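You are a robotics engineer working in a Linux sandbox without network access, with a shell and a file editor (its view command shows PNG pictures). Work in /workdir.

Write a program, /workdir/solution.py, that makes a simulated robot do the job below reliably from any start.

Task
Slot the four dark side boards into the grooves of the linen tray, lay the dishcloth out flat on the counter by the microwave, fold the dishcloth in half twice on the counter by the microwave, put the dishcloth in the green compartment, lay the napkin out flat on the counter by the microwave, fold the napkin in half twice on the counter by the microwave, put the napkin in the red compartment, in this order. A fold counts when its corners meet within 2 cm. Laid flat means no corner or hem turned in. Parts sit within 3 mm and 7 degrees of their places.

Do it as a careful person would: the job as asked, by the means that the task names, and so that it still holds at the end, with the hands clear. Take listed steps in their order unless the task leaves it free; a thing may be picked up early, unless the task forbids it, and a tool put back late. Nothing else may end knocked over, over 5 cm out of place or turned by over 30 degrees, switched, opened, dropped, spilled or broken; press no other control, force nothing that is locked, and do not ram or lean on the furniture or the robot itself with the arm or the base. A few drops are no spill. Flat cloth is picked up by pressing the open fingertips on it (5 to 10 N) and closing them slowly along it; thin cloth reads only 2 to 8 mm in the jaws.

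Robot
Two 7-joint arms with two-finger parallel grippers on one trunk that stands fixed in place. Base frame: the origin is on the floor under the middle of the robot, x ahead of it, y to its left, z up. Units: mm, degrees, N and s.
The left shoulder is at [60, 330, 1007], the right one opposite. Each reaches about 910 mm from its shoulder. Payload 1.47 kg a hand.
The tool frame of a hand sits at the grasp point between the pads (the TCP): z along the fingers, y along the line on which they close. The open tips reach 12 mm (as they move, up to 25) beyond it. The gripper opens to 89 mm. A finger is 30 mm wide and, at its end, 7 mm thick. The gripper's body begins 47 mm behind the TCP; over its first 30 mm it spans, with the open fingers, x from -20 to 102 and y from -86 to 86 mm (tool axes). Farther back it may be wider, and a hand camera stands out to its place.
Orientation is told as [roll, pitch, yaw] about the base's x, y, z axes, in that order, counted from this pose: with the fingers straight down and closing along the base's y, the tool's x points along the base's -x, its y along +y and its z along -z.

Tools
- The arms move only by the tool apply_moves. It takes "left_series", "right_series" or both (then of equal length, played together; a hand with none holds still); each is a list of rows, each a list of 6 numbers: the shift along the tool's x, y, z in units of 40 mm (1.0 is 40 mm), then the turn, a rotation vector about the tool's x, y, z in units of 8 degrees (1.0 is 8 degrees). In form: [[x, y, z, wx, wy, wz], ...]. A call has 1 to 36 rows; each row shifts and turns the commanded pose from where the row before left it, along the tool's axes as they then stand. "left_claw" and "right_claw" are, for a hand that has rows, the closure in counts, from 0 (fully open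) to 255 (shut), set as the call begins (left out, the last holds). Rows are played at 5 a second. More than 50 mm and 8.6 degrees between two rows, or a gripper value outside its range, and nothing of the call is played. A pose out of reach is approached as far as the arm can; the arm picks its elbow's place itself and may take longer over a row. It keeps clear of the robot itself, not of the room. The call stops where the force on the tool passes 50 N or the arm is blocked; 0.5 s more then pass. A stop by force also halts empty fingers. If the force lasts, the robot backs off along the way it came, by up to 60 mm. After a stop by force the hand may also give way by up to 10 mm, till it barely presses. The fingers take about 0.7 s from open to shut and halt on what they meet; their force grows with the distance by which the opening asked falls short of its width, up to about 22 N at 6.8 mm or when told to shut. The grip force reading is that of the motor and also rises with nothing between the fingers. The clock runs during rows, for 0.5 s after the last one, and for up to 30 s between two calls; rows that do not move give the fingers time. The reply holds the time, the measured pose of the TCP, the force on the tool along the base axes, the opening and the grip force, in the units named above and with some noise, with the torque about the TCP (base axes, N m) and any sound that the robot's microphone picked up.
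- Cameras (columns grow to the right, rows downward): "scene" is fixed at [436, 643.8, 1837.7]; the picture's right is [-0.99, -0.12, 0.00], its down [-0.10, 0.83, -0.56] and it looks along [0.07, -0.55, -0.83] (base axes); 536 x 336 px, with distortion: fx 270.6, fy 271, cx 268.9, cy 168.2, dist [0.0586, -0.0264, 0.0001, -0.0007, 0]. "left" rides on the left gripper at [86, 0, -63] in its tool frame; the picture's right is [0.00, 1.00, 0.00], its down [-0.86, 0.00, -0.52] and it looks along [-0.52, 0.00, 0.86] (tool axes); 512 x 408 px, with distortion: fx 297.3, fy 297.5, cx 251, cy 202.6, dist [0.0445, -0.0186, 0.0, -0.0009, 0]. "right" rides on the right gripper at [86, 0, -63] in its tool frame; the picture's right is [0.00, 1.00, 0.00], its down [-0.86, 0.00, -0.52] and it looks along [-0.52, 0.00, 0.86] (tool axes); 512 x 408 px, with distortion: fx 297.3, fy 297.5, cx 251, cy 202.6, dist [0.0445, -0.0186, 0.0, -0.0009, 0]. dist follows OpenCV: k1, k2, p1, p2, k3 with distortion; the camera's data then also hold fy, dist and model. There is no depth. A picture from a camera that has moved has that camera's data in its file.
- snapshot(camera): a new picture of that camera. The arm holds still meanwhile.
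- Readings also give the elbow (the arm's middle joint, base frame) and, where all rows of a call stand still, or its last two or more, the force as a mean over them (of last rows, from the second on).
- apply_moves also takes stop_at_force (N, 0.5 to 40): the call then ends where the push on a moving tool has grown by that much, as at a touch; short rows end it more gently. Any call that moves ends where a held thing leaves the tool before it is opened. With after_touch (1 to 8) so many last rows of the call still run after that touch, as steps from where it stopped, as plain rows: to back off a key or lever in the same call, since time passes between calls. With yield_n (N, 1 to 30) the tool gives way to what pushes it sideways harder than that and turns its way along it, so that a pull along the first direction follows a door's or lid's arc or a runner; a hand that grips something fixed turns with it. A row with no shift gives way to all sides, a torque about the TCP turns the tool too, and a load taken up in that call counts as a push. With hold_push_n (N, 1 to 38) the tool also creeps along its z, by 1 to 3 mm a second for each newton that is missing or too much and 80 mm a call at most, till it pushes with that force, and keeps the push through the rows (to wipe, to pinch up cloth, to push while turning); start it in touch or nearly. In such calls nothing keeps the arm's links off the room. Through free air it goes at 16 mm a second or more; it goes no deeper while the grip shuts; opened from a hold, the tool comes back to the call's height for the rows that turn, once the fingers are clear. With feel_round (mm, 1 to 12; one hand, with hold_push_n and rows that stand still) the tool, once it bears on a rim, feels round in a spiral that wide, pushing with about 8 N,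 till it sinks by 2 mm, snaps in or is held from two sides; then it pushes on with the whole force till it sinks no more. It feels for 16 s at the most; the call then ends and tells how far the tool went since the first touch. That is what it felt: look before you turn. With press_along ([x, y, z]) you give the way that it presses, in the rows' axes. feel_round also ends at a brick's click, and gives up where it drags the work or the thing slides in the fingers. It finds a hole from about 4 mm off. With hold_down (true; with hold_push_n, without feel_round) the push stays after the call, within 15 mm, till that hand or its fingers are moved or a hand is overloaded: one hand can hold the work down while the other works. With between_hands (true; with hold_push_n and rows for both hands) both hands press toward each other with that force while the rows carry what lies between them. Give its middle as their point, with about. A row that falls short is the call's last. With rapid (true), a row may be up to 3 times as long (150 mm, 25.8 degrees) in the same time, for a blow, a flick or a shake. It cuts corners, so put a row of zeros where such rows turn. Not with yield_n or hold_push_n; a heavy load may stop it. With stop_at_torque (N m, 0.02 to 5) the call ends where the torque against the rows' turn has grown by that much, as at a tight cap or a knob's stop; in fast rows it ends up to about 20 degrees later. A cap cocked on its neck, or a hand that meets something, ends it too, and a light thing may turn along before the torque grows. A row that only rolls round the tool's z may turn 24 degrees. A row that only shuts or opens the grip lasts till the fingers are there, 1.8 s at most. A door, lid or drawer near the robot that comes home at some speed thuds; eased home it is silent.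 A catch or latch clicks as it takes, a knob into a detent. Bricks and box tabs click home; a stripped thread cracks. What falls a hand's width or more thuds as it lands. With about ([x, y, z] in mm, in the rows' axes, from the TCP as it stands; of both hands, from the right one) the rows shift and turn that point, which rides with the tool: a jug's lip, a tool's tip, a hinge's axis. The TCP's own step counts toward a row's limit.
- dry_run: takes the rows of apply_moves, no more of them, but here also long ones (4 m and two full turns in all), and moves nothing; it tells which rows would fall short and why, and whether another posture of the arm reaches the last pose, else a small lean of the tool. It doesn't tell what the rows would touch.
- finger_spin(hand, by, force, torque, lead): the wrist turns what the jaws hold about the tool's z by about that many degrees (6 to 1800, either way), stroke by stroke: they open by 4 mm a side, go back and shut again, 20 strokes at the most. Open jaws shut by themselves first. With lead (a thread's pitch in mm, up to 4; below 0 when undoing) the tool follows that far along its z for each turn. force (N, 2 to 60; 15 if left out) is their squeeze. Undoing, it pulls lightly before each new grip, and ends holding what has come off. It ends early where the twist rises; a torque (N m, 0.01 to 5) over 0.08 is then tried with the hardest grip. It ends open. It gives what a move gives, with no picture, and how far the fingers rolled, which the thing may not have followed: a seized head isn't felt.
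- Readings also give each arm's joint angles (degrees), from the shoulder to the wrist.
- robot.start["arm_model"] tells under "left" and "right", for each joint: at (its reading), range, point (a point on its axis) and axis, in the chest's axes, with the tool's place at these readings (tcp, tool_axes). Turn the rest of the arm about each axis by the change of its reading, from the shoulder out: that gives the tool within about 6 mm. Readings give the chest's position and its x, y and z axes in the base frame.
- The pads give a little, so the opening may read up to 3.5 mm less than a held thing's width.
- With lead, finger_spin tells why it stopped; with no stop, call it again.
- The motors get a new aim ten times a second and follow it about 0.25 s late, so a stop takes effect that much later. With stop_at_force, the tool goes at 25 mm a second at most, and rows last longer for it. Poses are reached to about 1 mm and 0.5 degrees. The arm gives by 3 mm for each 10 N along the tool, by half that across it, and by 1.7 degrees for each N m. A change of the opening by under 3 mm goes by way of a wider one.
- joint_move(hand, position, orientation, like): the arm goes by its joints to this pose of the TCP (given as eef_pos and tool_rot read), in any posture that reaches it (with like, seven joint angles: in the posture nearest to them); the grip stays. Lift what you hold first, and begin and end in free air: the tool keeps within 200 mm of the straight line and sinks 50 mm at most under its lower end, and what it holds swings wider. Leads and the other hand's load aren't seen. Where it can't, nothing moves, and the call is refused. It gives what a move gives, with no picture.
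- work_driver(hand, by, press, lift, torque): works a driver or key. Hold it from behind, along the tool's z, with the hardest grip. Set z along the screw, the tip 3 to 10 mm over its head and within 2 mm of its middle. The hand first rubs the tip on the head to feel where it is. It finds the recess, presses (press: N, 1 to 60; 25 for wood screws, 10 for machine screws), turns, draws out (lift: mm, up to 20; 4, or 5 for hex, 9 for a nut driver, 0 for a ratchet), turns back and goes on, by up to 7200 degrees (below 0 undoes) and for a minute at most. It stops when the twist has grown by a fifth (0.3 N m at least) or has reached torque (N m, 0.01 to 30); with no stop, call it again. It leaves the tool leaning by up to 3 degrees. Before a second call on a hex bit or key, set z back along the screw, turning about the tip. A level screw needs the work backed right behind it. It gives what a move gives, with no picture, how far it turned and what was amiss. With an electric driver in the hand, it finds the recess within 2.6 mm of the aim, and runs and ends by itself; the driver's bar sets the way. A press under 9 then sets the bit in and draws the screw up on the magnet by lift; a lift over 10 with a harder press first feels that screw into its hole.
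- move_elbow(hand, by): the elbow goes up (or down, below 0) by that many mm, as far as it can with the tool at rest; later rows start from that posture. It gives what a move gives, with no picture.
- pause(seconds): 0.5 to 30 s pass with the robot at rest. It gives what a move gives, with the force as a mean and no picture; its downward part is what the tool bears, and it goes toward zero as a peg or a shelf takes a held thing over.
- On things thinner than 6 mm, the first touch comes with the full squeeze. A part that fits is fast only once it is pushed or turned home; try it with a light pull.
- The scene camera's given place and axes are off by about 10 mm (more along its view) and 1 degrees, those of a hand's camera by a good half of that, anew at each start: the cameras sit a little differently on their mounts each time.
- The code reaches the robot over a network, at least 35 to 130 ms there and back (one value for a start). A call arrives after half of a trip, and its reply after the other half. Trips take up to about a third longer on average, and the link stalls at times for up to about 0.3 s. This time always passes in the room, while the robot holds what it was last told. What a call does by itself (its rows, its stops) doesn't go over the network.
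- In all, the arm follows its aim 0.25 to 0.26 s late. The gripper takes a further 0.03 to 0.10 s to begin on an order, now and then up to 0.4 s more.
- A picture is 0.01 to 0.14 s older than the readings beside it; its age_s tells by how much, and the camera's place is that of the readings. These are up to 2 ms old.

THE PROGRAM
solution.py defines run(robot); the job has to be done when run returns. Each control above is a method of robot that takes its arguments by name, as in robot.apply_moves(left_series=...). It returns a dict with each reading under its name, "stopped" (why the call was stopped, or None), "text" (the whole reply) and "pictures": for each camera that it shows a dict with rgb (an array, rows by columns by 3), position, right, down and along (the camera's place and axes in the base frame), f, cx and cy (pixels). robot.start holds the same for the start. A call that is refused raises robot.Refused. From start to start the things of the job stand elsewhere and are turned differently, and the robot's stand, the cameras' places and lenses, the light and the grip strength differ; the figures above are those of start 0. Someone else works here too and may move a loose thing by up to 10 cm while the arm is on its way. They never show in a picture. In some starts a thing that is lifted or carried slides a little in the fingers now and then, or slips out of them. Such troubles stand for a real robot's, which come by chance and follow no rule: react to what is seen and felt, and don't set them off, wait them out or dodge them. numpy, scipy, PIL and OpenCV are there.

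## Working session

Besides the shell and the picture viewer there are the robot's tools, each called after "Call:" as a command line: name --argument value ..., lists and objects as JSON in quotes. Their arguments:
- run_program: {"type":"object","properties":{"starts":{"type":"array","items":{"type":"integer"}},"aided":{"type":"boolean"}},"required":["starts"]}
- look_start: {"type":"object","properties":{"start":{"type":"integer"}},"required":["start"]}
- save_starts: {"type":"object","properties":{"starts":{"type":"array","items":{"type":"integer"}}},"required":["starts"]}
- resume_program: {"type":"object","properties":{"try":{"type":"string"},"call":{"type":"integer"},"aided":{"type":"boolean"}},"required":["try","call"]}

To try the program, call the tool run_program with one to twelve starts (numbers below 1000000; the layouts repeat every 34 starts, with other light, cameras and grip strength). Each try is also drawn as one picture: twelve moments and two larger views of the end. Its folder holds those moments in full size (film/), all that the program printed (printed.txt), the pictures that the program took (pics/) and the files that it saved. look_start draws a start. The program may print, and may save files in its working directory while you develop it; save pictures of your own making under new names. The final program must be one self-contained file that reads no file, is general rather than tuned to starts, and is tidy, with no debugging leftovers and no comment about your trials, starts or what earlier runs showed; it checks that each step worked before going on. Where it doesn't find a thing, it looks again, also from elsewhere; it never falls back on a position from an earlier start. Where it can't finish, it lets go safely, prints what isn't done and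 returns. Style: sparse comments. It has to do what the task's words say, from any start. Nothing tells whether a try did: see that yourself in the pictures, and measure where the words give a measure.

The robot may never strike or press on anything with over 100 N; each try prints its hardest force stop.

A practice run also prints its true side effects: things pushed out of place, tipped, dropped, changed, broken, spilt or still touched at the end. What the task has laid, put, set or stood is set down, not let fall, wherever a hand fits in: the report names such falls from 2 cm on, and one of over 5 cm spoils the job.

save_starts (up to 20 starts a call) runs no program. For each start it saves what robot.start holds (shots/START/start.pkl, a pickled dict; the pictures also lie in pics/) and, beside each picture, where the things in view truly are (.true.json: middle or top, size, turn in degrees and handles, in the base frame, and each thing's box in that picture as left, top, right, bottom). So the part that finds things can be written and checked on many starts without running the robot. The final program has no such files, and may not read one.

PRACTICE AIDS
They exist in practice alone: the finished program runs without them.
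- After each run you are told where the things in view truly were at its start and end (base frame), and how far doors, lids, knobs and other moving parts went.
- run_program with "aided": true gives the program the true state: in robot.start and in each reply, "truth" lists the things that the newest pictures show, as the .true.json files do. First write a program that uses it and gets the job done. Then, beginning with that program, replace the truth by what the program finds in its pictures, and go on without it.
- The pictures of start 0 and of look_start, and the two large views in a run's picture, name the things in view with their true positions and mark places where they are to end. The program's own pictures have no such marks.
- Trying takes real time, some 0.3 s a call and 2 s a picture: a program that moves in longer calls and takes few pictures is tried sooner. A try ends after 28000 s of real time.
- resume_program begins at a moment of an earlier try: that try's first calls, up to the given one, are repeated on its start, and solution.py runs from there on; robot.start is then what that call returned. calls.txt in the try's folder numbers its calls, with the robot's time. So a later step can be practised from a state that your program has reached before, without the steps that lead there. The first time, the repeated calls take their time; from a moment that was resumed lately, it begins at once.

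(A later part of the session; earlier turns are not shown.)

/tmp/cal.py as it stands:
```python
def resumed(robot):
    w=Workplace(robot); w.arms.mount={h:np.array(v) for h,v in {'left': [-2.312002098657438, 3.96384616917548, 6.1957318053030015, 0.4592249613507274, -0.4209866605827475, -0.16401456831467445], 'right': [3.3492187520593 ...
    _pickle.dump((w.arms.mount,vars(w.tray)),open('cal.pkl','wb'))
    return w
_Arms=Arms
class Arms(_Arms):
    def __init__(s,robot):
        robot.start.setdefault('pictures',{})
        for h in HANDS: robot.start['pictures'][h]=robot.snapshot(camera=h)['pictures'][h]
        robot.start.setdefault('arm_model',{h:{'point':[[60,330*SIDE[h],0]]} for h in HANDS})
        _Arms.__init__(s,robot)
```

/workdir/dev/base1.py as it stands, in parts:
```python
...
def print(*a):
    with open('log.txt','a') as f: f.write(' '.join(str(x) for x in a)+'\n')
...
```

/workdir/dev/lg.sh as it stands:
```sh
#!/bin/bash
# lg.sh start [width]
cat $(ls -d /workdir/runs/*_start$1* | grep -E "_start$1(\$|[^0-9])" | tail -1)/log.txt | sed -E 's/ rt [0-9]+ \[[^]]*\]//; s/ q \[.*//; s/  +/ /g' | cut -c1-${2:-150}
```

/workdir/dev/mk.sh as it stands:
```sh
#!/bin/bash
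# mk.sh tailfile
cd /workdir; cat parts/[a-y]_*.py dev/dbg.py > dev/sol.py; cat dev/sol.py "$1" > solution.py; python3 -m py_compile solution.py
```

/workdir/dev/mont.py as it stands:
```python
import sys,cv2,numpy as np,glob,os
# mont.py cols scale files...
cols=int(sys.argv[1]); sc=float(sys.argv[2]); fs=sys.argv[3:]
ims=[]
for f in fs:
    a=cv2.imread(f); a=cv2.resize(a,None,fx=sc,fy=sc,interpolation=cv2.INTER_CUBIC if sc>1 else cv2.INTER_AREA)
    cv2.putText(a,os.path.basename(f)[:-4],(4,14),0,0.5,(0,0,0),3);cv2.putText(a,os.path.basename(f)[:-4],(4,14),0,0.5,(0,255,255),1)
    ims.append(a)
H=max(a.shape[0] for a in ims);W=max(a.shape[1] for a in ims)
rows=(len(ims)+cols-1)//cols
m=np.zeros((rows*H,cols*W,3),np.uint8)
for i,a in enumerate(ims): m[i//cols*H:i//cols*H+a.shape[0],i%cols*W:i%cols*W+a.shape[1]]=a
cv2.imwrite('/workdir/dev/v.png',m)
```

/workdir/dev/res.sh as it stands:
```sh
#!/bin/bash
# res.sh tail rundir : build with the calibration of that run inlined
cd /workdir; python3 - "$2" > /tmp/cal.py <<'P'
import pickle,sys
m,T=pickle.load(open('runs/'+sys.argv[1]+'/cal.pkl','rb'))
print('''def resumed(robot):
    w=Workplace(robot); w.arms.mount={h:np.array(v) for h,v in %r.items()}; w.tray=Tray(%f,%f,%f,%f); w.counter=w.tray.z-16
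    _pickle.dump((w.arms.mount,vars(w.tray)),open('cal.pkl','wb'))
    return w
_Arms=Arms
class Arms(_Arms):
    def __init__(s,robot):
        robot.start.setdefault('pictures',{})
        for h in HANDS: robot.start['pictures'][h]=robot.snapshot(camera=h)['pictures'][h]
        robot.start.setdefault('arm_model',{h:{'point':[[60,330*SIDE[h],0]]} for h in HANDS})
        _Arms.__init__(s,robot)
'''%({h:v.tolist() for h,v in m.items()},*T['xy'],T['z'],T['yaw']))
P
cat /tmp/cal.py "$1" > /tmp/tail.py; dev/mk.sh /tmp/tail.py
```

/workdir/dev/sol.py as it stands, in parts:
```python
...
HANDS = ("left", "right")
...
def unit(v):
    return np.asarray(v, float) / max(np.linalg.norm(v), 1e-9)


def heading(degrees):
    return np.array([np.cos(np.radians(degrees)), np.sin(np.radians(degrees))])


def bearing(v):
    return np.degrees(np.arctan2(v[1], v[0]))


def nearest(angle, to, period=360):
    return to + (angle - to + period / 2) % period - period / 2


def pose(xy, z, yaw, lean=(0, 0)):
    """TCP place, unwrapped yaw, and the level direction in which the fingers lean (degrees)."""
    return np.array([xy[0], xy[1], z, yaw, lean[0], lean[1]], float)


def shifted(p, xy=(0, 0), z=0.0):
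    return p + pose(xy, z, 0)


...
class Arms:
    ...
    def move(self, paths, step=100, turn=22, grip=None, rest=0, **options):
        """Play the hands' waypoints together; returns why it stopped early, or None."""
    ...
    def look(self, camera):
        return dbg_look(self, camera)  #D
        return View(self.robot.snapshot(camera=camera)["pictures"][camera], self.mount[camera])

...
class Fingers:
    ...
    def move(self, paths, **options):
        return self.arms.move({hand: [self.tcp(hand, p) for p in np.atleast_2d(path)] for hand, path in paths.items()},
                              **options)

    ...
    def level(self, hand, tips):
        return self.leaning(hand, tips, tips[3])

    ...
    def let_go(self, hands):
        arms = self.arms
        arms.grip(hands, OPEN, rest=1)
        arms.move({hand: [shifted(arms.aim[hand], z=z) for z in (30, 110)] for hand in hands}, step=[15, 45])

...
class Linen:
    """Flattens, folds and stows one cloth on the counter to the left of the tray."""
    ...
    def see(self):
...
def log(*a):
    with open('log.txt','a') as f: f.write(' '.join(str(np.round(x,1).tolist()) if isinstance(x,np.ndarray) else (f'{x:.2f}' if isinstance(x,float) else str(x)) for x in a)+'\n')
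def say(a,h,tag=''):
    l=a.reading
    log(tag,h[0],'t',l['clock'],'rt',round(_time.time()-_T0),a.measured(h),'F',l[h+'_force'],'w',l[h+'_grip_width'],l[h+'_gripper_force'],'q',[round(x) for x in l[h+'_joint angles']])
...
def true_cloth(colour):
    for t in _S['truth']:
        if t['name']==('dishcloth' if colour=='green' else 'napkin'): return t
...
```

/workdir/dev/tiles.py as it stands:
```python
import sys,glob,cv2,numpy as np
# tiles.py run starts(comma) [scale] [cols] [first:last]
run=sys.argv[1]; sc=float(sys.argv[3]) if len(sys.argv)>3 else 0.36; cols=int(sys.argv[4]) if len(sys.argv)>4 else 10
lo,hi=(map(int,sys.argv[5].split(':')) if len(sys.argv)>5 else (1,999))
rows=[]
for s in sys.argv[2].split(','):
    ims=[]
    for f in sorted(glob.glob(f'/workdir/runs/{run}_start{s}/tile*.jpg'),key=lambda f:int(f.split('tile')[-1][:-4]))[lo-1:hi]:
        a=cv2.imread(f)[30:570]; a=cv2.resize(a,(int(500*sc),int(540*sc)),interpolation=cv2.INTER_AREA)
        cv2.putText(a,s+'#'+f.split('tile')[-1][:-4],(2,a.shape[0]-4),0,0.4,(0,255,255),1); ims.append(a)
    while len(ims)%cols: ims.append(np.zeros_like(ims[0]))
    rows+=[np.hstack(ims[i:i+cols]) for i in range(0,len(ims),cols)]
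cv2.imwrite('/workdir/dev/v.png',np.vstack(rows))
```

```bash
cd /workdir; for s in 0 3 5 14; do echo "== $s"; dev/lg.sh $s 130 | grep -v "^shut\|^calib\|flat?" ; done; python3 dev/tiles.py 024 0,3,5,14 0.3 13
```

```text
== 0
see#1 t 25.00 19005 [[591, 243, 929], [699, 179, 911], [693, 146, 920], [516, 171, 911]] 0.26 985 
 do drag 0.38 [[597.0, 236.0], -1.0, 1.0]
see#2 t 39.80 29537 [[383, 405, 912], [620, 342, 911], [556, 336, 930], [443, 206, 911]] 0.41 950 
 do drag 0.45 [[447.0, 207.0], -1.0, -1.0]
see#3 t 53.00 33453 [[380, 390, 911], [607, 293, 911], [497, 284, 941], [373, 182, 911]] 0.46 951 
 do drag 0.47 [[604.0, 293.0], 1.0, -1.0]
see#4 t 68.00 43531 [[564, 389, 912], [669, 139, 911], [544, 233, 929], [373, 185, 911]] 0.58 945 
 do spread 0.23 [[565.0, 387.0], [376.0, 182.0], 1.0]
see#5 t 91.40 59583 [[391, 416, 911], [650, 339, 911], [506, 92, 911], [374, 138, 911]] 0.77 942 
 do spread 0.50 [[646.0, 338.0], [505.0, 96.0], -1.0]
see#6 t 115.50 75483 [[402, 418, 911], [671, 415, 912], [667, 132, 911], [413, 151, 911]] 0.97 923 
 do spread 0.22 [[667.0, 411.0], [666.0, 135.0], -1.0]
see#7 t 140.00 75703 [[398, 418, 911], [668, 416, 913], [667, 132, 911], [411, 150, 911]] 0.98 924 
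 do spread 0.14 [[665.0, 411.0], [663.0, 135.0], -1.0]
see#8 t 165.60 76112 [[395, 416, 911], [667, 418, 911], [668, 133, 911], [404, 140, 911]] 1.00 925 
 do spread 0.07 [[399.0, 416.0], [403.0, 139.0], 1.0]
see#9 t 188.70 76587 [[394, 415, 911], [670, 410, 911], [663, 125, 911], [394, 141, 911]] 0.98 924 
 do smooth 0.07 [[397.0, 416.0], [661.0, 129.0], [667.0, 408.0], [397.0, 138.0]]
see#10 t 207.10 77630 [[392, 417, 911], [675, 411, 911], [668, 123, 911], [385, 137, 911]] 1.00 917 
 mid l [640.0, 400.0] [-5.0, -9.0] [[648, 399, 922]]
 mid r [393.0, 265.0] [-1.0, -13.0] [[398, 262, 921]]
 mid l [642.0, 398.0] [3.0, 2.0] [[669, 347, 952], [648, 398, 922]]
 mid r [390.0, 264.0] [-1.0, -5.0] [[396, 263, 921]]
see#11 t 234.70 38300 [[642, 394, 919], [644, 397, 919], [389, 268, 918], [396, 257, 913]] 0.51 931 GAP2 3 13
 mid l [439.0, 280.0] [2.0, -27.0] [[448, 301, 921], [437, 281, 911]]
 mid r [474.0, 174.0] [8.0, -3.0] []
 mid l [439.0, 280.0] [-0.0, -11.0] [[448, 301, 921], [437, 281, 911], [486, 297, 939]]
 mid r [476.0, 175.0] [3.0, 12.0] []
see#12 t 259.60 18952 [[445, 304, 917], [434, 284, 911], [440, 293, 911], [447, 287, 928]] 0.26 943 GAP4 23
laid l t 278.60 F [-0.1, 0.6, 0.2] w 10.30 7.30
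final#13 t 282.70 [-4.0, -4.0] [[585, -189, 937], [556, -172, 927], [565, -192, 929], [560, -191, 940]] 0.28 954 GAP4 35
see#14 t 287.30 15412 [[786, 369, 911], [751, 288, 913], [796, 324, 911], [776, 477, 911]] 0.20 988 
 do drag 0.42 [[752.0, 290.0], -1.0, -1.0]
see#15 t 303.40 20465 [[547, 225, 911], [396, 181, 927], [630, 174, 911], [563, 347, 911]] 0.27 961 
 do drag 0.39 [[564.0, 345.0], -1.0, 1.0]
see#16 t 317.00 23813 [[496, 295, 911], [433, 157, 928], [571, 357, 911], [394, 377, 911]] 0.30 961 
 do spread 0.17 [[568.0, 356.0], [419.0, 150.0], -1.0]
see#17 t 341.00 67006 [[453, 144, 911], [665, 169, 912], [675, 412, 911], [396, 414, 911]] 0.80 939 
 do spread 0.26 [[672.0, 411.0], [649.0, 153.0], -1.0]
see#18 t 358.30 64398 [[455, 142, 911], [641, 183, 915], [662, 414, 911], [397, 413, 911]] 0.77 942 
 do spread 0.22 [[386.0, 408.0], [429.0, 140.0], 1.0]
see#19 t 381.50 71330 [[430, 138, 911], [610, 157, 912], [681, 387, 911], [414, 423, 911]] 0.85 927 
 do smooth 0.61 [[678.0, 386.0], [404.0, 424.0], [392.0, 137.0], [637.0, 138.0]]
see#20 t 400.80 74859 [[436, 137, 911], [631, 135, 911], [685, 389, 911], [410, 411, 911]] 0.88 929 
 do spread 0.26 [[681.0, 388.0], [647.0, 124.0], -1.0]
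see#21 t 425.20 78379 [[422, 122, 911], [666, 140, 910], [675, 409, 911], [405, 400, 911]] 0.94 930 
 do smooth 0.05 [[410.0, 116.0], [673.0, 407.0], [403.0, 410.0], [649.0, 116.0]]
see#22 t 443.80 80736 [[420, 122, 911], [683, 121, 911], [684, 410, 911], [407, 400, 911]] 0.95 925 
 mid l [659.0, 390.0] [13.0, -2.0] [[665, 389, 920]]
 mid r [427.0, 269.0] [11.0, 23.0] [[423, 260, 933]]
 mid l [659.0, 393.0] [-2.0, -11.0] [[665, 393, 919]]
 mid r [427.0, 269.0] [-0.0, 13.0] [[425, 259, 933]]
see#23 t 472.20 35861 [[424, 237, 920], [419, 261, 930], [665, 397, 920], [675, 368, 922]] 0.45 941 GAP2 26 30
 mid l [427.0, 280.0] [-10.0, -9.0] [[445, 226, 913], [445, 284, 914]]
 mid r [434.0, 220.0] [-18.0, 36.0] [[445, 226, 913]]
 mid l [435.0, 289.0] [11.0, -15.0] [[487, 299, 949], [445, 283, 914]]
 mid r [426.0, 206.0] [-13.0, 11.0] [[445, 226, 913]]
see#24 t 497.40 21342 [[443, 290, 922], [545, 197, 914], [442, 231, 912], [444, 284, 913]] 0.27 954 
STOP 506.90 stopped in row 8 (left hand): the held thing left the tool; the commanded pose is now the measured one
laid l t 506.90 F [-0.7, -0.1, 1.2] w 7.80 0.10
final#25 t 512.00 [-4.0, 272.0] [[429, 273, 924], [531, 187, 913], [445, 234, 911], [441, 287, 912]] 0.26 968 
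== 3
see#1 t 27.10 19486 [[641, 293, 929], [749, 229, 911], [743, 196, 920], [566, 221, 911]] 0.26 985 
 do drag 0.46 [[566.0, 218.0], -1.0, 1.0]
see#2 t 42.40 56168 [[727, 405, 914], [704, 209, 911], [576, 308, 925], [449, 458, 912]] 0.72 944 
 do drag 0.18 [[701.0, 210.0], 1.0, -1.0]
see#3 t 57.10 60110 [[737, 417, 915], [722, 190, 911], [592, 296, 919], [455, 447, 911]] 0.76 943 
 do spread 0.15 [[736.0, 413.0], [720.0, 191.0], -1.0]
see#4 t 82.70 77101 [[721, 463, 911], [732, 178, 914], [457, 158, 911], [444, 438, 913]] 0.98 925 
 mid l [701.0, 443.0] [5.0, -2.0] [[712, 443, 923]]
 mid r [462.0, 305.0] [15.0, -4.0] [[466, 301, 924]]
 mid l [701.0, 441.0] [2.0, 0.0] [[712, 443, 923]]
 mid r [463.0, 303.0] [2.0, -1.0] [[466, 302, 924], [493, 253, 950]]
see#5 t 112.30 38533 [[710, 446, 920], [462, 310, 917], [464, 302, 915], [704, 435, 929]] 0.52 929 GAP2 8 15
 mid l [487.0, 306.0] [-7.0, -49.0] [[484, 307, 911], [515, 342, 912]]
 mid r [490.0, 299.0] [-7.0, 79.0] [[484, 307, 911], [515, 342, 912]]
 mid l [487.0, 305.0] [-8.0, -49.0] [[483, 306, 911], [514, 342, 912]]
 mid r [546.0, 209.0] [25.0, -22.0] []
see#6 t 139.10 20313 [[485, 305, 911], [525, 340, 932], [525, 342, 934], [515, 340, 913]] 0.28 943 GAP4 59
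laid l t 159.80 F [0.4, 0.9, 0.2] w 5.20 0.10
final#7 t 164.10 [-15.0, -30.0] [[600, -135, 927], [624, -203, 932], [624, -184, 927], [600, -227, 934]] 0.25 965 
see#8 t 167.60 15591 [[836, 419, 911], [801, 338, 913], [846, 374, 911], [826, 527, 911]] 0.20 988 
 do drag 0.42 [[801.0, 340.0], -1.0, -1.0]
see#9 t 183.80 19071 [[584, 244, 911], [448, 208, 911], [633, 191, 911], [618, 372, 911]] 0.25 969 
 do drag 0.39 [[618.0, 370.0], -1.0, 1.0]
see#10 t 196.60 20819 [[584, 244, 911], [456, 205, 911], [643, 185, 911], [640, 363, 911]] 0.27 965 
 do drag 0.54 [[637.0, 361.0], -1.0, 1.0]
see#11 t 209.00 22117 [[584, 244, 911], [458, 208, 911], [636, 163, 911], [677, 343, 911]] 0.29 961 
 do drag 0.51 [[635.0, 166.0], -1.0, -1.0]
see#12 t 224.10 23571 [[522, 248, 911], [410, 302, 911], [446, 183, 911], [658, 204, 911]] 0.30 961 
 do drag 0.43 [[652.0, 205.0], 1.0, 1.0]
see#13 t 237.20 23993 [[524, 248, 911], [411, 303, 911], [440, 178, 911], [641, 175, 911]] 0.31 961 
 do drag 0.25 [[414.0, 302.0], -1.0, 1.0]
see#14 t 251.30 28548 [[509, 304, 911], [449, 453, 919], [408, 239, 911], [606, 194, 911]] 0.36 950 
 do drag 0.50 [[603.0, 198.0], 1.0, -1.0]
see#15 t 266.80 30193 [[595, 269, 911], [500, 395, 917], [528, 168, 911], [728, 189, 911]] 0.38 948 
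 do spread 0.29 [[506.0, 394.0], [527.0, 171.0], 1.0]
see#16 t 290.60 62488 [[583, 468, 911], [469, 464, 927], [446, 190, 911], [721, 231, 911]] 0.75 934 
 do drag 0.24 [[718.0, 233.0], 1.0, -1.0]
see#17 t 306.10 62680 [[627, 441, 911], [515, 450, 930], [443, 181, 911], [716, 183, 915]] 0.76 935 
 do spread 0.42 [[472.0, 440.0], [443.0, 179.0], 1.0]
see#18 t 332.40 61503 [[595, 484, 911], [493, 474, 919], [481, 193, 911], [712, 234, 914]] 0.73 937 
 do spread 0.29 [[442.0, 463.0], [469.0, 179.0], 1.0]
see#19 t 357.90 59981 [[646, 498, 911], [495, 457, 915], [475, 199, 915], [669, 208, 913]] 0.72 940 
 do drag 0.22 [[643.0, 494.0], 1.0, 1.0]
Traceback (most recent call last):
 File "solution.py", line 966, in run
 try: trial(robot)
 ~~~~~^^^^^^^
 File "solution.py", line 1013, in trial
 c=Linen(w,colour); c.put_away(); final(c)
 ~~~~~~~~~~^^
 File "solution.py", line 947, in put_away
 outline = self.flatten()
 File "solution.py", line 823, in flatten
 raise Failure("it could not be laid flat")
<run_path>.Failure: it could not be laid flat

== 5
see#1 t 25.20 18919 [[541, 293, 929], [648, 229, 911], [643, 196, 920], [466, 221, 911]] 0.26 985 
 do drag 0.46 [[467.0, 218.0], -1.0, 1.0]
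see#2 t 39.60 54309 [[628, 404, 914], [606, 212, 911], [476, 316, 934], [351, 461, 911]] 0.72 945 
 do drag 0.22 [[337.0, 333.0], -1.0, -1.0]
see#3 t 53.40 47676 [[543, 423, 915], [618, 224, 911], [488, 224, 925], [302, 277, 912]] 0.63 942 
 do drag 0.20 [[615.0, 225.0], 1.0, -1.0]
see#4 t 66.70 53283 [[538, 433, 915], [626, 194, 911], [495, 214, 921], [303, 277, 912]] 0.70 940 
 do spread 0.23 [[539.0, 430.0], [622.0, 196.0], -1.0]
see#5 t 92.50 75749 [[620, 464, 911], [625, 179, 911], [344, 168, 911], [342, 443, 913]] 0.98 921 
 do spread 0.72 [[340.0, 439.0], [347.0, 170.0], 1.0]
see#6 t 117.80 72055 [[601, 471, 911], [592, 185, 911], [339, 189, 911], [349, 464, 923]] 0.94 923 
 do spread 0.51 [[612.0, 466.0], [602.0, 184.0], -1.0]
see#7 t 140.70 69416 [[598, 471, 911], [597, 190, 911], [361, 179, 911], [360, 457, 923]] 0.88 927 
 do spread 0.23 [[358.0, 460.0], [364.0, 179.0], 1.0]
see#8 t 164.40 70882 [[599, 466, 911], [579, 186, 911], [339, 188, 911], [353, 461, 924]] 0.91 925 
 do spread 0.05 [[611.0, 463.0], [592.0, 179.0], -1.0]
see#9 t 190.10 69206 [[602, 468, 911], [610, 190, 911], [379, 169, 911], [369, 446, 923]] 0.89 928 
 do drag 0.07 [[381.0, 170.0], -1.0, -1.0]
see#10 t 203.80 70133 [[602, 459, 911], [593, 179, 911], [345, 193, 911], [363, 458, 924]] 0.92 926 
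 do smooth 0.07 [[603.0, 177.0], [350.0, 194.0], [616.0, 458.0], [359.0, 464.0]]
see#11 t 223.00 72057 [[608, 463, 911], [596, 179, 911], [342, 186, 911], [357, 464, 922]] 0.93 923 
 do smooth 0.06 [[607.0, 177.0], [344.0, 188.0], [620.0, 458.0], [352.0, 468.0]]
see#12 t 242.60 72227 [[608, 462, 911], [594, 177, 911], [340, 186, 911], [353, 469, 918]] 0.94 922 
 do smooth 0.03 [[341.0, 188.0], [620.0, 457.0], [351.0, 468.0], [606.0, 175.0]]
Traceback (most recent call last):
 File "solution.py", line 966, in run
 try: trial(robot)
 ~~~~~^^^^^^^
 File "solution.py", line 1013, in trial
 c=Linen(w,colour); c.put_away(); final(c)
 ~~~~~~~~~~^^
 File "solution.py", line 947, in put_away
 outline = self.flatten()
 File "solution.py", line 823, in flatten
 raise Failure("it could not be laid flat")
<run_path>.Failure: it could not be laid flat

== 14
see#1 t 28.00 19268 [[541, 193, 929], [648, 129, 911], [643, 96, 920], [466, 121, 911]] 0.26 985 
 do drag 0.46 [[468.0, 118.0], -1.0, 1.0]
see#2 t 43.40 46277 [[586, 274, 912], [607, 117, 911], [478, 215, 923], [352, 360, 911]] 0.59 953 
 do drag 0.20 [[605.0, 119.0], 1.0, -1.0]
see#3 t 58.20 49183 [[583, 279, 913], [620, 93, 911], [492, 201, 918], [365, 358, 911]] 0.63 951 
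 do drag 0.21 [[617.0, 223.0], 1.0, 1.0]
see#4 t 73.30 51023 [[570, 316, 911], [678, 232, 911], [518, 271, 915], [348, 356, 911]] 0.65 956 
 do drag 0.34 [[677.0, 233.0], 1.0, -1.0]
see#5 t 88.70 60628 [[564, 303, 911], [621, 89, 911], [508, 220, 912], [369, 371, 911]] 0.77 939 
 do drag 0.07 [[367.0, 369.0], -1.0, 1.0]
see#6 t 103.80 62236 [[562, 308, 911], [623, 93, 911], [495, 218, 912], [350, 360, 911]] 0.79 940 
 do drag 0.05 [[622.0, 95.0], 1.0, -1.0]
see#7 t 118.50 62598 [[563, 309, 911], [621, 90, 911], [495, 214, 912], [352, 362, 911]] 0.79 942 
 do spread 0.05 [[583.0, 357.0], [620.0, 93.0], -1.0]
see#8 t 143.40 67767 [[616, 344, 917], [634, 88, 920], [359, 124, 911], [414, 392, 911]] 0.87 942 
 do spread 0.28 [[414.0, 391.0], [362.0, 126.0], 1.0]
see#9 t 166.30 76648 [[626, 358, 911], [607, 86, 922], [336, 89, 911], [345, 370, 911]] 0.98 922 
 mid l [595.0, 348.0] [-1.0, -6.0] [[603, 347, 920]]
 mid r [367.0, 226.0] [-1.0, 10.0] [[366, 216, 912]]
 mid l [595.0, 347.0] [1.0, -8.0] [[604, 348, 920]]
 mid r [366.0, 224.0] [2.0, 6.0] [[366, 216, 912]]
see#10 t 193.20 38121 [[603, 353, 916], [364, 217, 911], [361, 218, 920], [611, 351, 915]] 0.51 926 GAP2 8 9
 mid l [388.0, 241.0] [2.0, -14.0] [[385, 241, 911], [399, 262, 923]]
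 mid r [429.0, 131.0] [13.0, -0.0] []
 mid l [388.0, 240.0] [-1.0, -7.0] [[385, 241, 911], [399, 262, 923]]
 mid r [432.0, 129.0] [2.0, 4.0] []
see#11 t 218.90 17746 [[384, 241, 911], [391, 246, 917], [389, 249, 925], [398, 262, 920]] 0.26 940 GAP4 26
STOP 228.60 stopped in row 5 (left hand): the held thing left the tool; the commanded pose is now the measured one
laid l t 228.60 F [0.1, -0.4, 0.9] w 7.60 0.10
final#12 t 234.00 [17.0, 500.0] [[382, 235, 911], [389, 244, 916], [388, 249, 924], [394, 260, 915]] 0.25 941 GAP4 28
see#13 t 237.60 15678 [[736, 319, 911], [701, 238, 913], [746, 274, 911], [726, 427, 911]] 0.20 988 
 do drag 0.43 [[703.0, 240.0], -1.0, -1.0]
see#14 t 253.90 16741 [[728, 335, 911], [674, 277, 911], [750, 281, 911], [734, 454, 907]] 0.21 979 
 do drag 0.30 [[751.0, 284.0], -1.0, -1.0]
see#15 t 270.90 35452 [[536, 214, 911], [442, 232, 910], [350, 124, 911], [632, 126, 911]] 0.43 963 
 do drag 0.18 [[515.0, 296.0], -1.0, 1.0]
see#16 t 286.60 35250 [[416, 331, 911], [378, 243, 910], [407, 105, 911], [543, 344, 911]] 0.42 965 
 do spread 0.48 [[544.0, 343.0], [405.0, 105.0], -1.0]
see#17 t 311.00 74620 [[382, 365, 911], [380, 126, 911], [620, 87, 923], [617, 365, 911]] 0.88 947 
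 do smooth 0.97 [[365.0, 378.0], [622.0, 85.0], [615.0, 368.0], [370.0, 97.0]]
see#18 t 330.80 78140 [[360, 364, 911], [381, 113, 911], [628, 87, 911], [617, 373, 911]] 0.91 943 
 do smooth 0.20 [[348.0, 368.0], [615.0, 373.0], [625.0, 86.0], [371.0, 89.0]]
SHORT [484.0, 225.0, 1290.0, 180.0, 22.0, 0.0] l t 349.90 F [0.0, 0.2, -0.8] w 88.10 0.10
see#19 t 349.90 78731 [[352, 358, 911], [382, 104, 910], [629, 84, 911], [611, 373, 911]] 0.93 942 
 do smooth 0.09 [[341.0, 360.0], [610.0, 374.0], [627.0, 84.0], [372.0, 81.0]]
see#20 t 369.20 78745 [[354, 348, 911], [387, 102, 911], [634, 75, 911], [613, 365, 911]] 0.93 941 
 do smooth 0.15 [[343.0, 349.0], [612.0, 365.0], [631.0, 72.0], [345.0, 112.0]]
see#21 t 387.70 78764 [[360, 339, 911], [389, 95, 911], [636, 66, 912], [618, 356, 911]] 0.93 942 
 do smooth 0.03 [[616.0, 357.0], [348.0, 342.0], [635.0, 65.0], [347.0, 107.0]]
see#22 t 407.10 78695 [[363, 331, 911], [391, 88, 911], [639, 57, 915], [620, 348, 911]] 0.93 942 
 do spread 0.05 [[351.0, 333.0], [385.0, 57.0], 1.0]
see#23 t 432.60 76895 [[378, 355, 911], [375, 121, 911], [606, 57, 921], [618, 353, 911]] 0.90 942 
 do smooth 0.47 [[360.0, 364.0], [605.0, 54.0], [616.0, 355.0], [365.0, 83.0]]
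see#24 t 451.90 78859 [[381, 348, 911], [372, 105, 911], [613, 50, 920], [626, 344, 911]] 0.93 941 
 do smooth 0.46 [[611.0, 49.0], [625.0, 344.0], [368.0, 359.0], [364.0, 72.0]]
Traceback (most recent call last):
 File "solution.py", line 966, in run
 try: trial(robot)
 ~~~~~^^^^^^^
 File "solution.py", line 1013, in trial
 c=Linen(w,colour); c.put_away(); final(c)
 ~~~~~~~~~~^^
 File "solution.py", line 947, in put_away
 outline = self.flatten()
 File "solution.py", line 823, in flatten
 raise Failure("it could not be laid flat")
<run_path>.Failure: it could not be laid flat
```

View /workdir/dev/v.png

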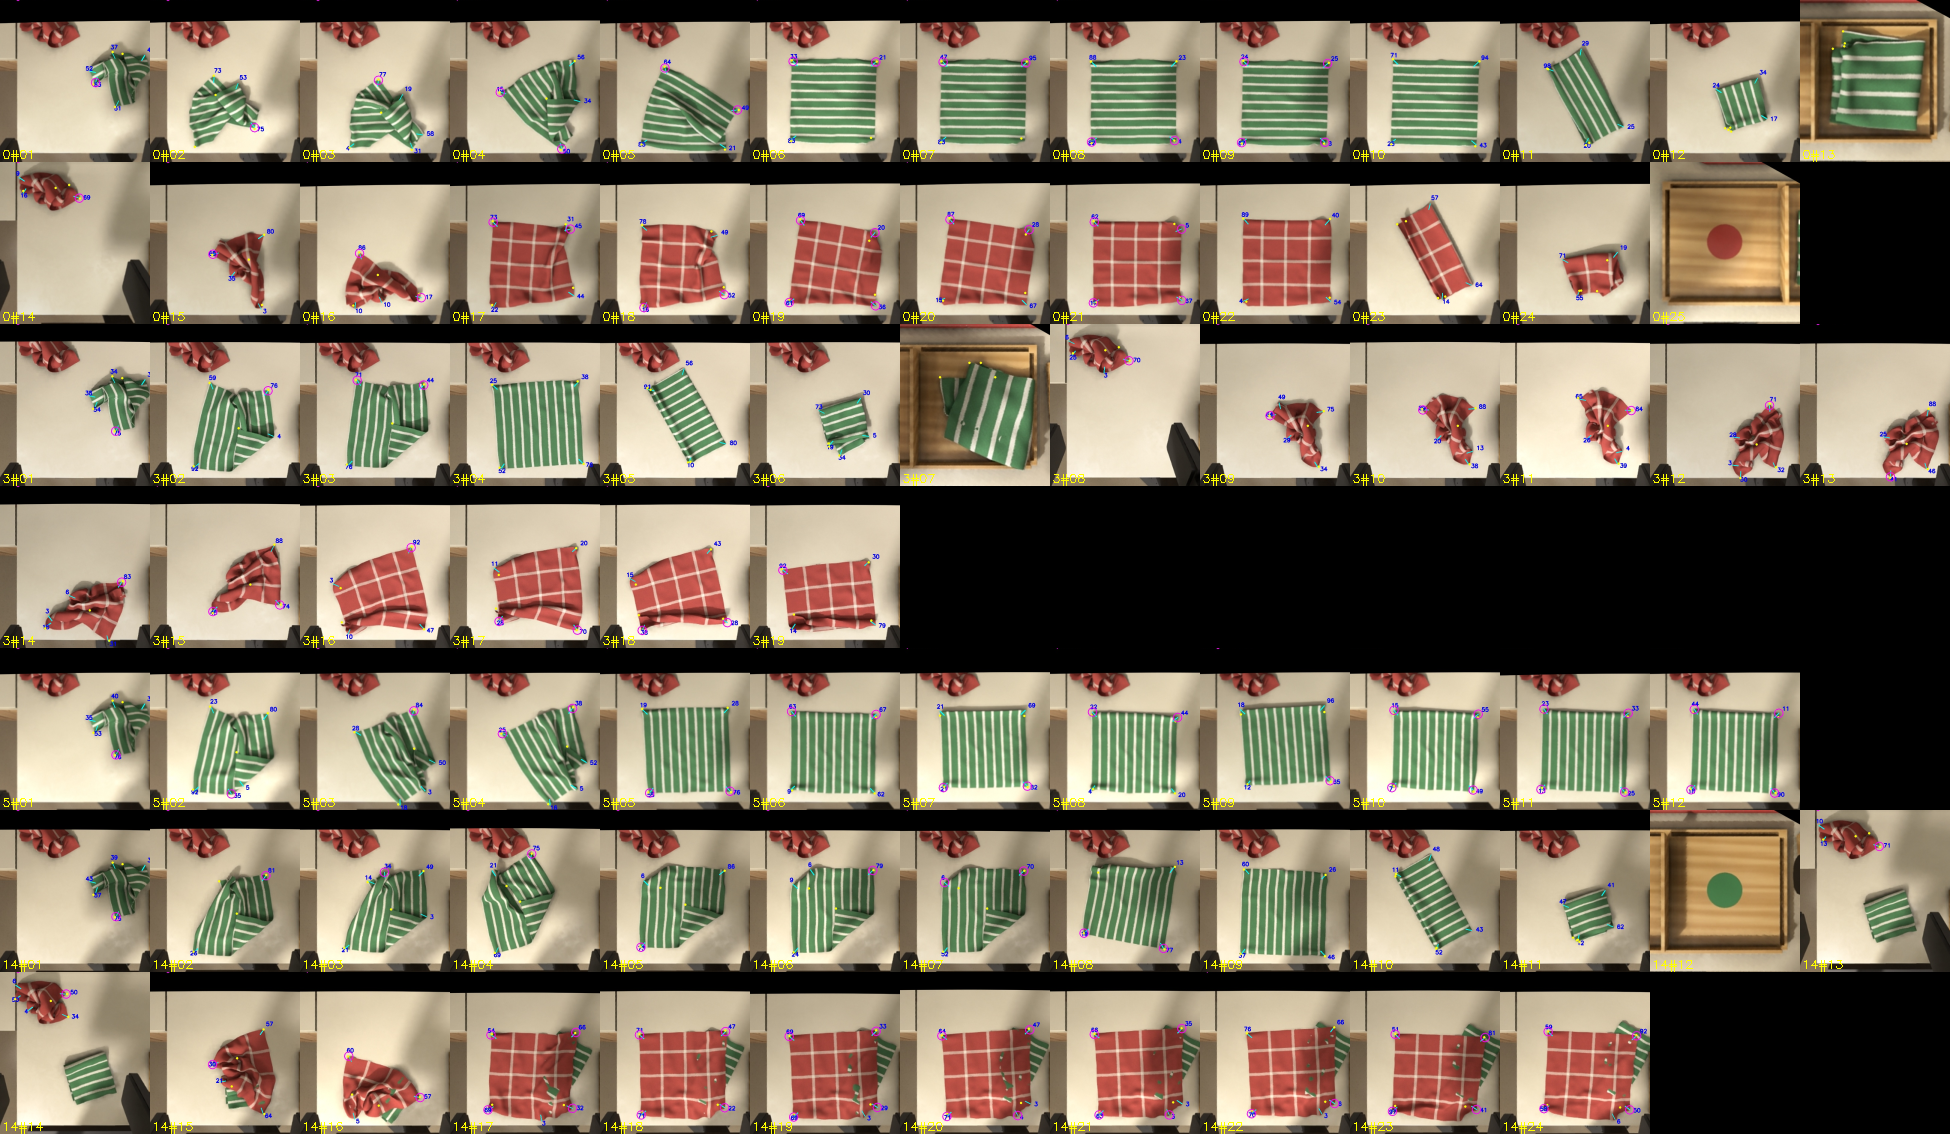

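```bash
cd /workdir && cat > dev/crop.py <<'E'
import sys,cv2,numpy as np
# crop.py run cols scale start#tile ...
run=sys.argv[1]; cols=int(sys.argv[2]); sc=float(sys.argv[3]); ims=[]
for k in sys.argv[4:]:
    s,n=k.split('#'); a=cv2.imread(f'/workdir/runs/{run}_start{s}/tile{int(n):02d}.jpg')[190:560,95:465]
    a=cv2.resize(a,None,fx=sc,fy=sc,interpolation=cv2.INTER_CUBIC); cv2.putText(a,k,(2,14),0,0.5,(0,0,0),1); ims.append(a)
while len(ims)%cols: ims.append(np.zeros_like(ims[0]))
cv2.imwrite('/workdir/dev/v.png',np.vstack([np.hstack(ims[i:i+cols]) for i in range(0,len(ims),cols)]))
E
python3 dev/crop.py 024 4 1.2 5#12 5#5 0#22 0#21 3#17 3#18 3#5 3#6; grep -h "^shut" runs/024_start3/log.txt | sed -E 's/shut (.) t ([0-9]+).* F .*, (-?[0-9.]+)\] w ([0-9.]+) ([0-9]+).*/\1\2:\4,\5N/' | tr '\n' ' '
```

```text
l35:3.30,5N l50:2.80,7N l66:2.50,4N r66:2.80,7N l91:3.10,6N r91:2.70,5N l121:4.10,9N r121:4.40,8N l147:7.60,6N l175:1.90,8N l191:0.60,0N l204:0.00,0N l217:2.90,4N l231:0.00,0N l245:1.50,27N l259:4.40,6N l275:2.90,4N r275:2.50,3N l300:2.50,4N l315:2.60,27N r315:2.90,3N l341:2.60,8N r341:10.70,25N l366:2.40,6N 
```

View /workdir/dev/v.png

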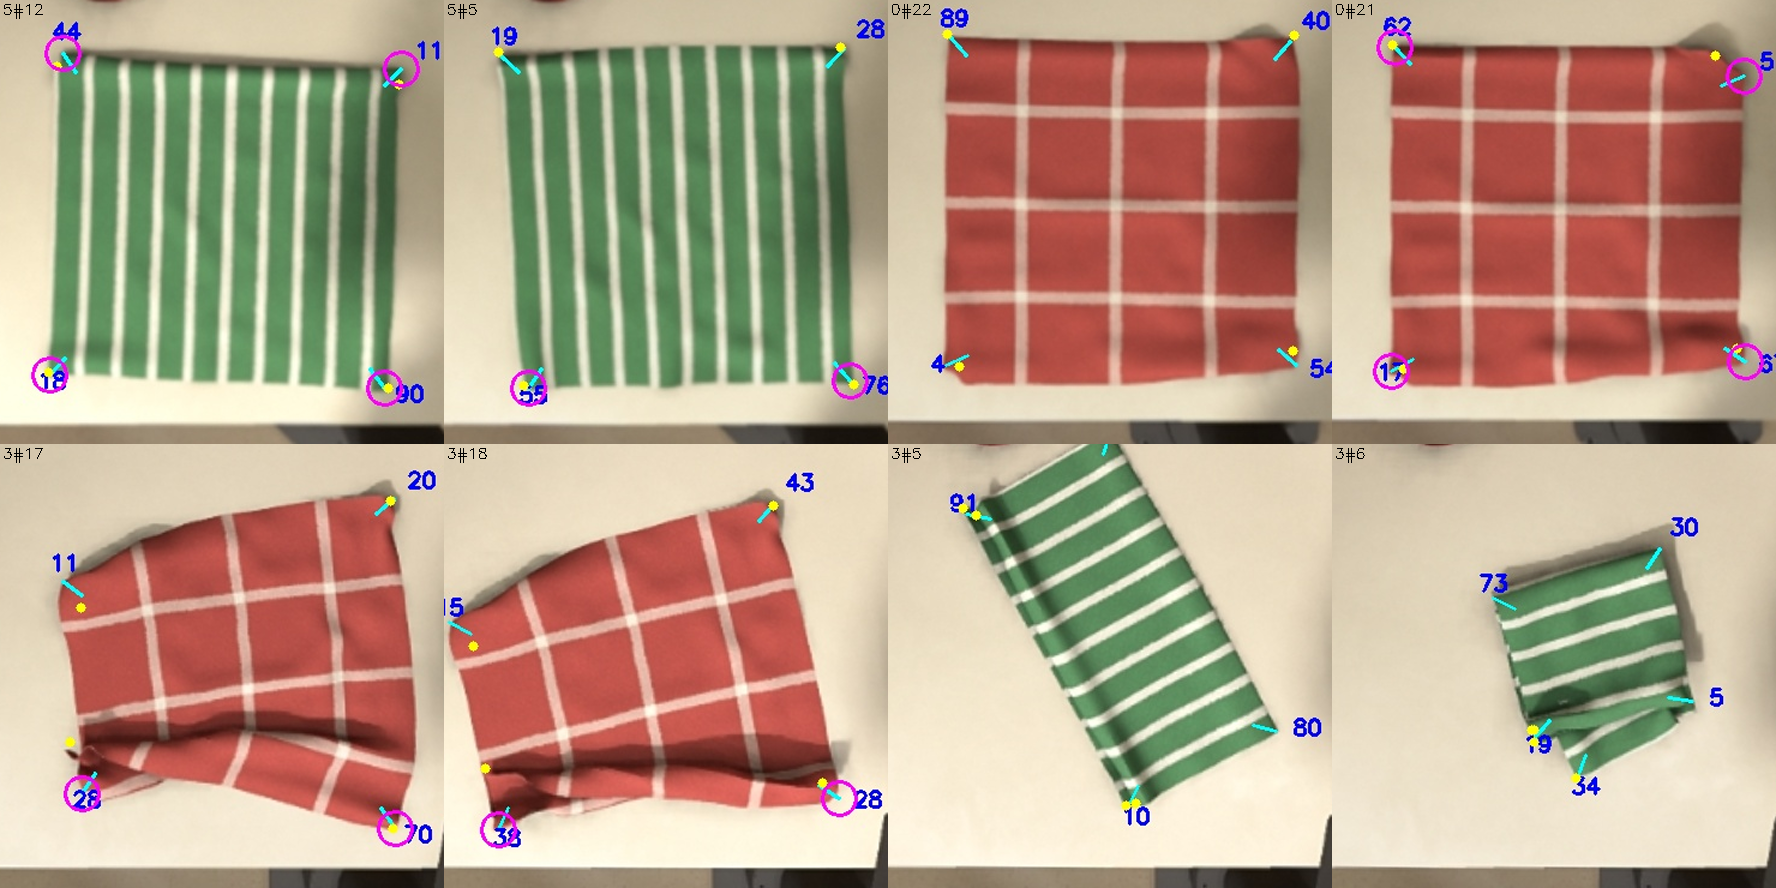

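```bash
cd /workdir && grep -n "22[3-9]\.. s" runs/024_start0/calls.txt | tr '\n' ';'; python3 - <<'E'
import re,glob,ast,numpy as np
for f in sorted(glob.glob('/workdir/runs/024*/log.txt')):
    best=[0,0];k=0
    for l in open(f):
        if l.startswith('final'):k=1
        m=re.search(r'\[\[.*\]\]',l)
        if l.startswith('see') and m:
            c=np.array(ast.literal_eval(m.group(0))); best[k]=max(best[k],np.linalg.norm(c-np.roll(c,1,0),axis=1).max())
    print(np.round(best))
E
cat > dev/t_e9.py <<'E'
def trial(robot):
    w=resumed(robot); a=w.arms; c=Linen(w,'green'); f=c.fingers
    def T(tag):
        a.look('left'); t=true_cloth('green'); log(tag,_S['t'],t and t['own_corners']); return t
    T('0')
    for i in range(2): robot.pause(seconds=30); T('wait')
    a.move({h:[shifted(a.aim[h],75*heading(-62),-10),shifted(a.aim[h],135*heading(-62),-40)] for h in HANDS},step=20)
    f.let_go(HANDS); o=c.see(); t=T('laid')
    k=max(t['own_corners'],key=lambda k:k[1]); k=np.array(k[:2]); inw=unit(o.centre-k)
    p=f.level('left',pose(k+12*inw,0,nearest(bearing(inw),180,180)))
    f.move({'left':[shifted(p,z=60),shifted(p,z=20),shifted(p,z=-3)]},step=[90,25,6],grip=0); say(a,'left','press')
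    robot.pause(seconds=4); f.move({'left':shifted(p,z=90)}); T('pressed'); robot.pause(seconds=5); T('later'); c.see()
E
dev/res.sh dev/t_e9.py 024_start0
```

```text
138:138 223.8 s apply_moves;139:139 225.4 s apply_moves;140:140 225.4 s snapshot;141:141 225.6 s snapshot;142:142 227.4 s apply_moves;143:143 227.4 s snapshot;144:144 227.6 s snapshot;145:145 229.3 s apply_moves;[288. 289.]
[283. 296.]
[285. 291.]
[286.   0.]
```

Call:
resume_program --try "024_start0" --call 141 --aided true

```text
start 0: the program ran to its end; ended at 311 s after 21 calls; force stops 0; side effects: none; picture: runs/025_start0/film.png
truly, at the start (base frame, mm): side board middle [509.0, -393.0, 942.0], turned -4.0 degrees; side board middle [506.0, -427.0, 942.0], turned -4.0 degrees; side board middle [504.0, -461.0, 942.0], turned -4.0 degrees; side board middle [501.0, -495.0, 942.0], turned -4.0 degrees; dishcloth middle [631.0, 150.0, 929.0], its own corners [[591.0, 243.0, 929.0], [699.0, 179.0, 911.0], [693.0, 146.0, 920.0], [516.0, 171.0, 911.0]], 26% lying open; counter by the microwave top [630.0, 250.0, 910.0], turned -90.0 degrees; green compartment top [502.0, -242.0, 926.0], turned -90.0 degrees; napkin middle [775.0, 393.0, 933.0], its own corners [[786.0, 369.0, 911.0], [751.0, 288.0, 913.0], [796.0, 324.0, 911.0], [776.0, 477.0, 911.0]], 20% lying open; red compartment top [502.0, -48.0, 926.0], turned -90.0 degrees; linen tray middle [505.0, -145.0, 933.0], turned -90.0 degrees; slotted rack middle [505.0, -444.0, 918.0], turned -94.0 degrees
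truly, at the end (base frame, mm): side board middle [509.0, -393.0, 942.0], turned -4.0 degrees; side board middle [506.0, -427.0, 942.0], turned -4.0 degrees; side board middle [504.0, -461.0, 942.0], turned -4.0 degrees; side board middle [501.0, -495.0, 942.0], turned -4.0 degrees; dishcloth middle [592.0, 208.0, 912.0], its own corners [[782.0, 161.0, 925.0], [651.0, 397.0, 921.0], [399.0, 261.0, 921.0], [532.0, 79.0, 929.0]], 97% lying open; counter by the microwave top [630.0, 250.0, 910.0], turned -90.0 degrees; green compartment top [502.0, -242.0, 926.0], turned -90.0 degrees; napkin middle [775.0, 393.0, 933.0], its own corners [[786.0, 369.0, 911.0], [751.0, 288.0, 913.0], [796.0, 324.0, 911.0], [776.0, 477.0, 911.0]], 20% lying open; red compartment top [502.0, -48.0, 926.0], turned -90.0 degrees; slotted rack middle [505.0, -444.0, 918.0], turned -94.0 degrees; cheddar strip middle [457.0, -572.0, 920.0], turned -2.0 degrees; linen tray middle [505.0, -145.0, 933.0], turned -90.0 degrees; cheddar strip middle [553.0, -572.0, 920.0], turned 2.0 degrees; bread slice middle [712.0, -269.0, 928.0]; ham strip middle [457.0, -644.0, 921.0], turned -2.0 degrees; ham strip middle [553.0, -644.0, 921.0], turned 2.0 degrees
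truly, parts that move: left cabinet drawer slides from 0 (shut) to 475 (open) mm: 0 at the start, 0 to 0 on the way, 0 at the end; microwave power dial turns from 0 (shut) to 180 (open) degrees: 180 at the start, 180 to 180 on the way, 180 at the end; middle cabinet drawer slides from 0 (shut) to 475 (open) mm: 0 at the start, 0 to 0 on the way, 0 at the end; microwave door turns from 0 (shut) to 100 (open) degrees: 0 at the start, 0 to 0 on the way, 0 at the end; microwave timer dial turns from 0 (shut) to 300 (open) degrees: 0 at the start, 0 to 0 on the way, 0 at the end; microwave turntable turns from 0 (shut) to 90 (open) degrees: 0 at the start, 0 to 0 on the way, 0 at the end
```

```bash
cd /workdir; dev/lg.sh 0 170; P=runs/025_start0/pics; F=($(ls $P/*left.png)); python3 dev/mont.py 3 1 ${F[1]} ${F[3]} ${F[-1]}
```

```text
0 225.60 [[705.0, 302.0, 979.0], [648.0, 399.0, 922.0], [398.0, 262.0, 921.0], [458.0, 168.0, 978.0]]
wait 225.60 [[706.0, 302.0, 979.0], [648.0, 399.0, 922.0], [398.0, 262.0, 921.0], [458.0, 168.0, 978.0]]
wait 225.60 [[706.0, 302.0, 979.0], [648.0, 399.0, 922.0], [398.0, 262.0, 921.0], [458.0, 168.0, 978.0]]
see#1 t 294.80 75981 [[782, 161, 925], [651, 396, 922], [399, 261, 921], [532, 79, 931]] 0.97 943 
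laid 294.80 [[782.0, 161.0, 925.0], [651.0, 396.0, 922.0], [399.0, 261.0, 921.0], [532.0, 79.0, 931.0]]
press l t 297.80 F [-0.6, -0.1, 3.2] w 0.00 17.70
pressed 303.10 [[782.0, 161.0, 925.0], [651.0, 397.0, 921.0], [399.0, 261.0, 921.0], [532.0, 79.0, 929.0]]
later 303.10 [[782.0, 161.0, 925.0], [651.0, 397.0, 921.0], [399.0, 261.0, 921.0], [532.0, 79.0, 929.0]]
see#2 t 311.30 76122 [[782, 161, 925], [651, 397, 921], [399, 261, 921], [532, 79, 929]] 0.97 942 
```

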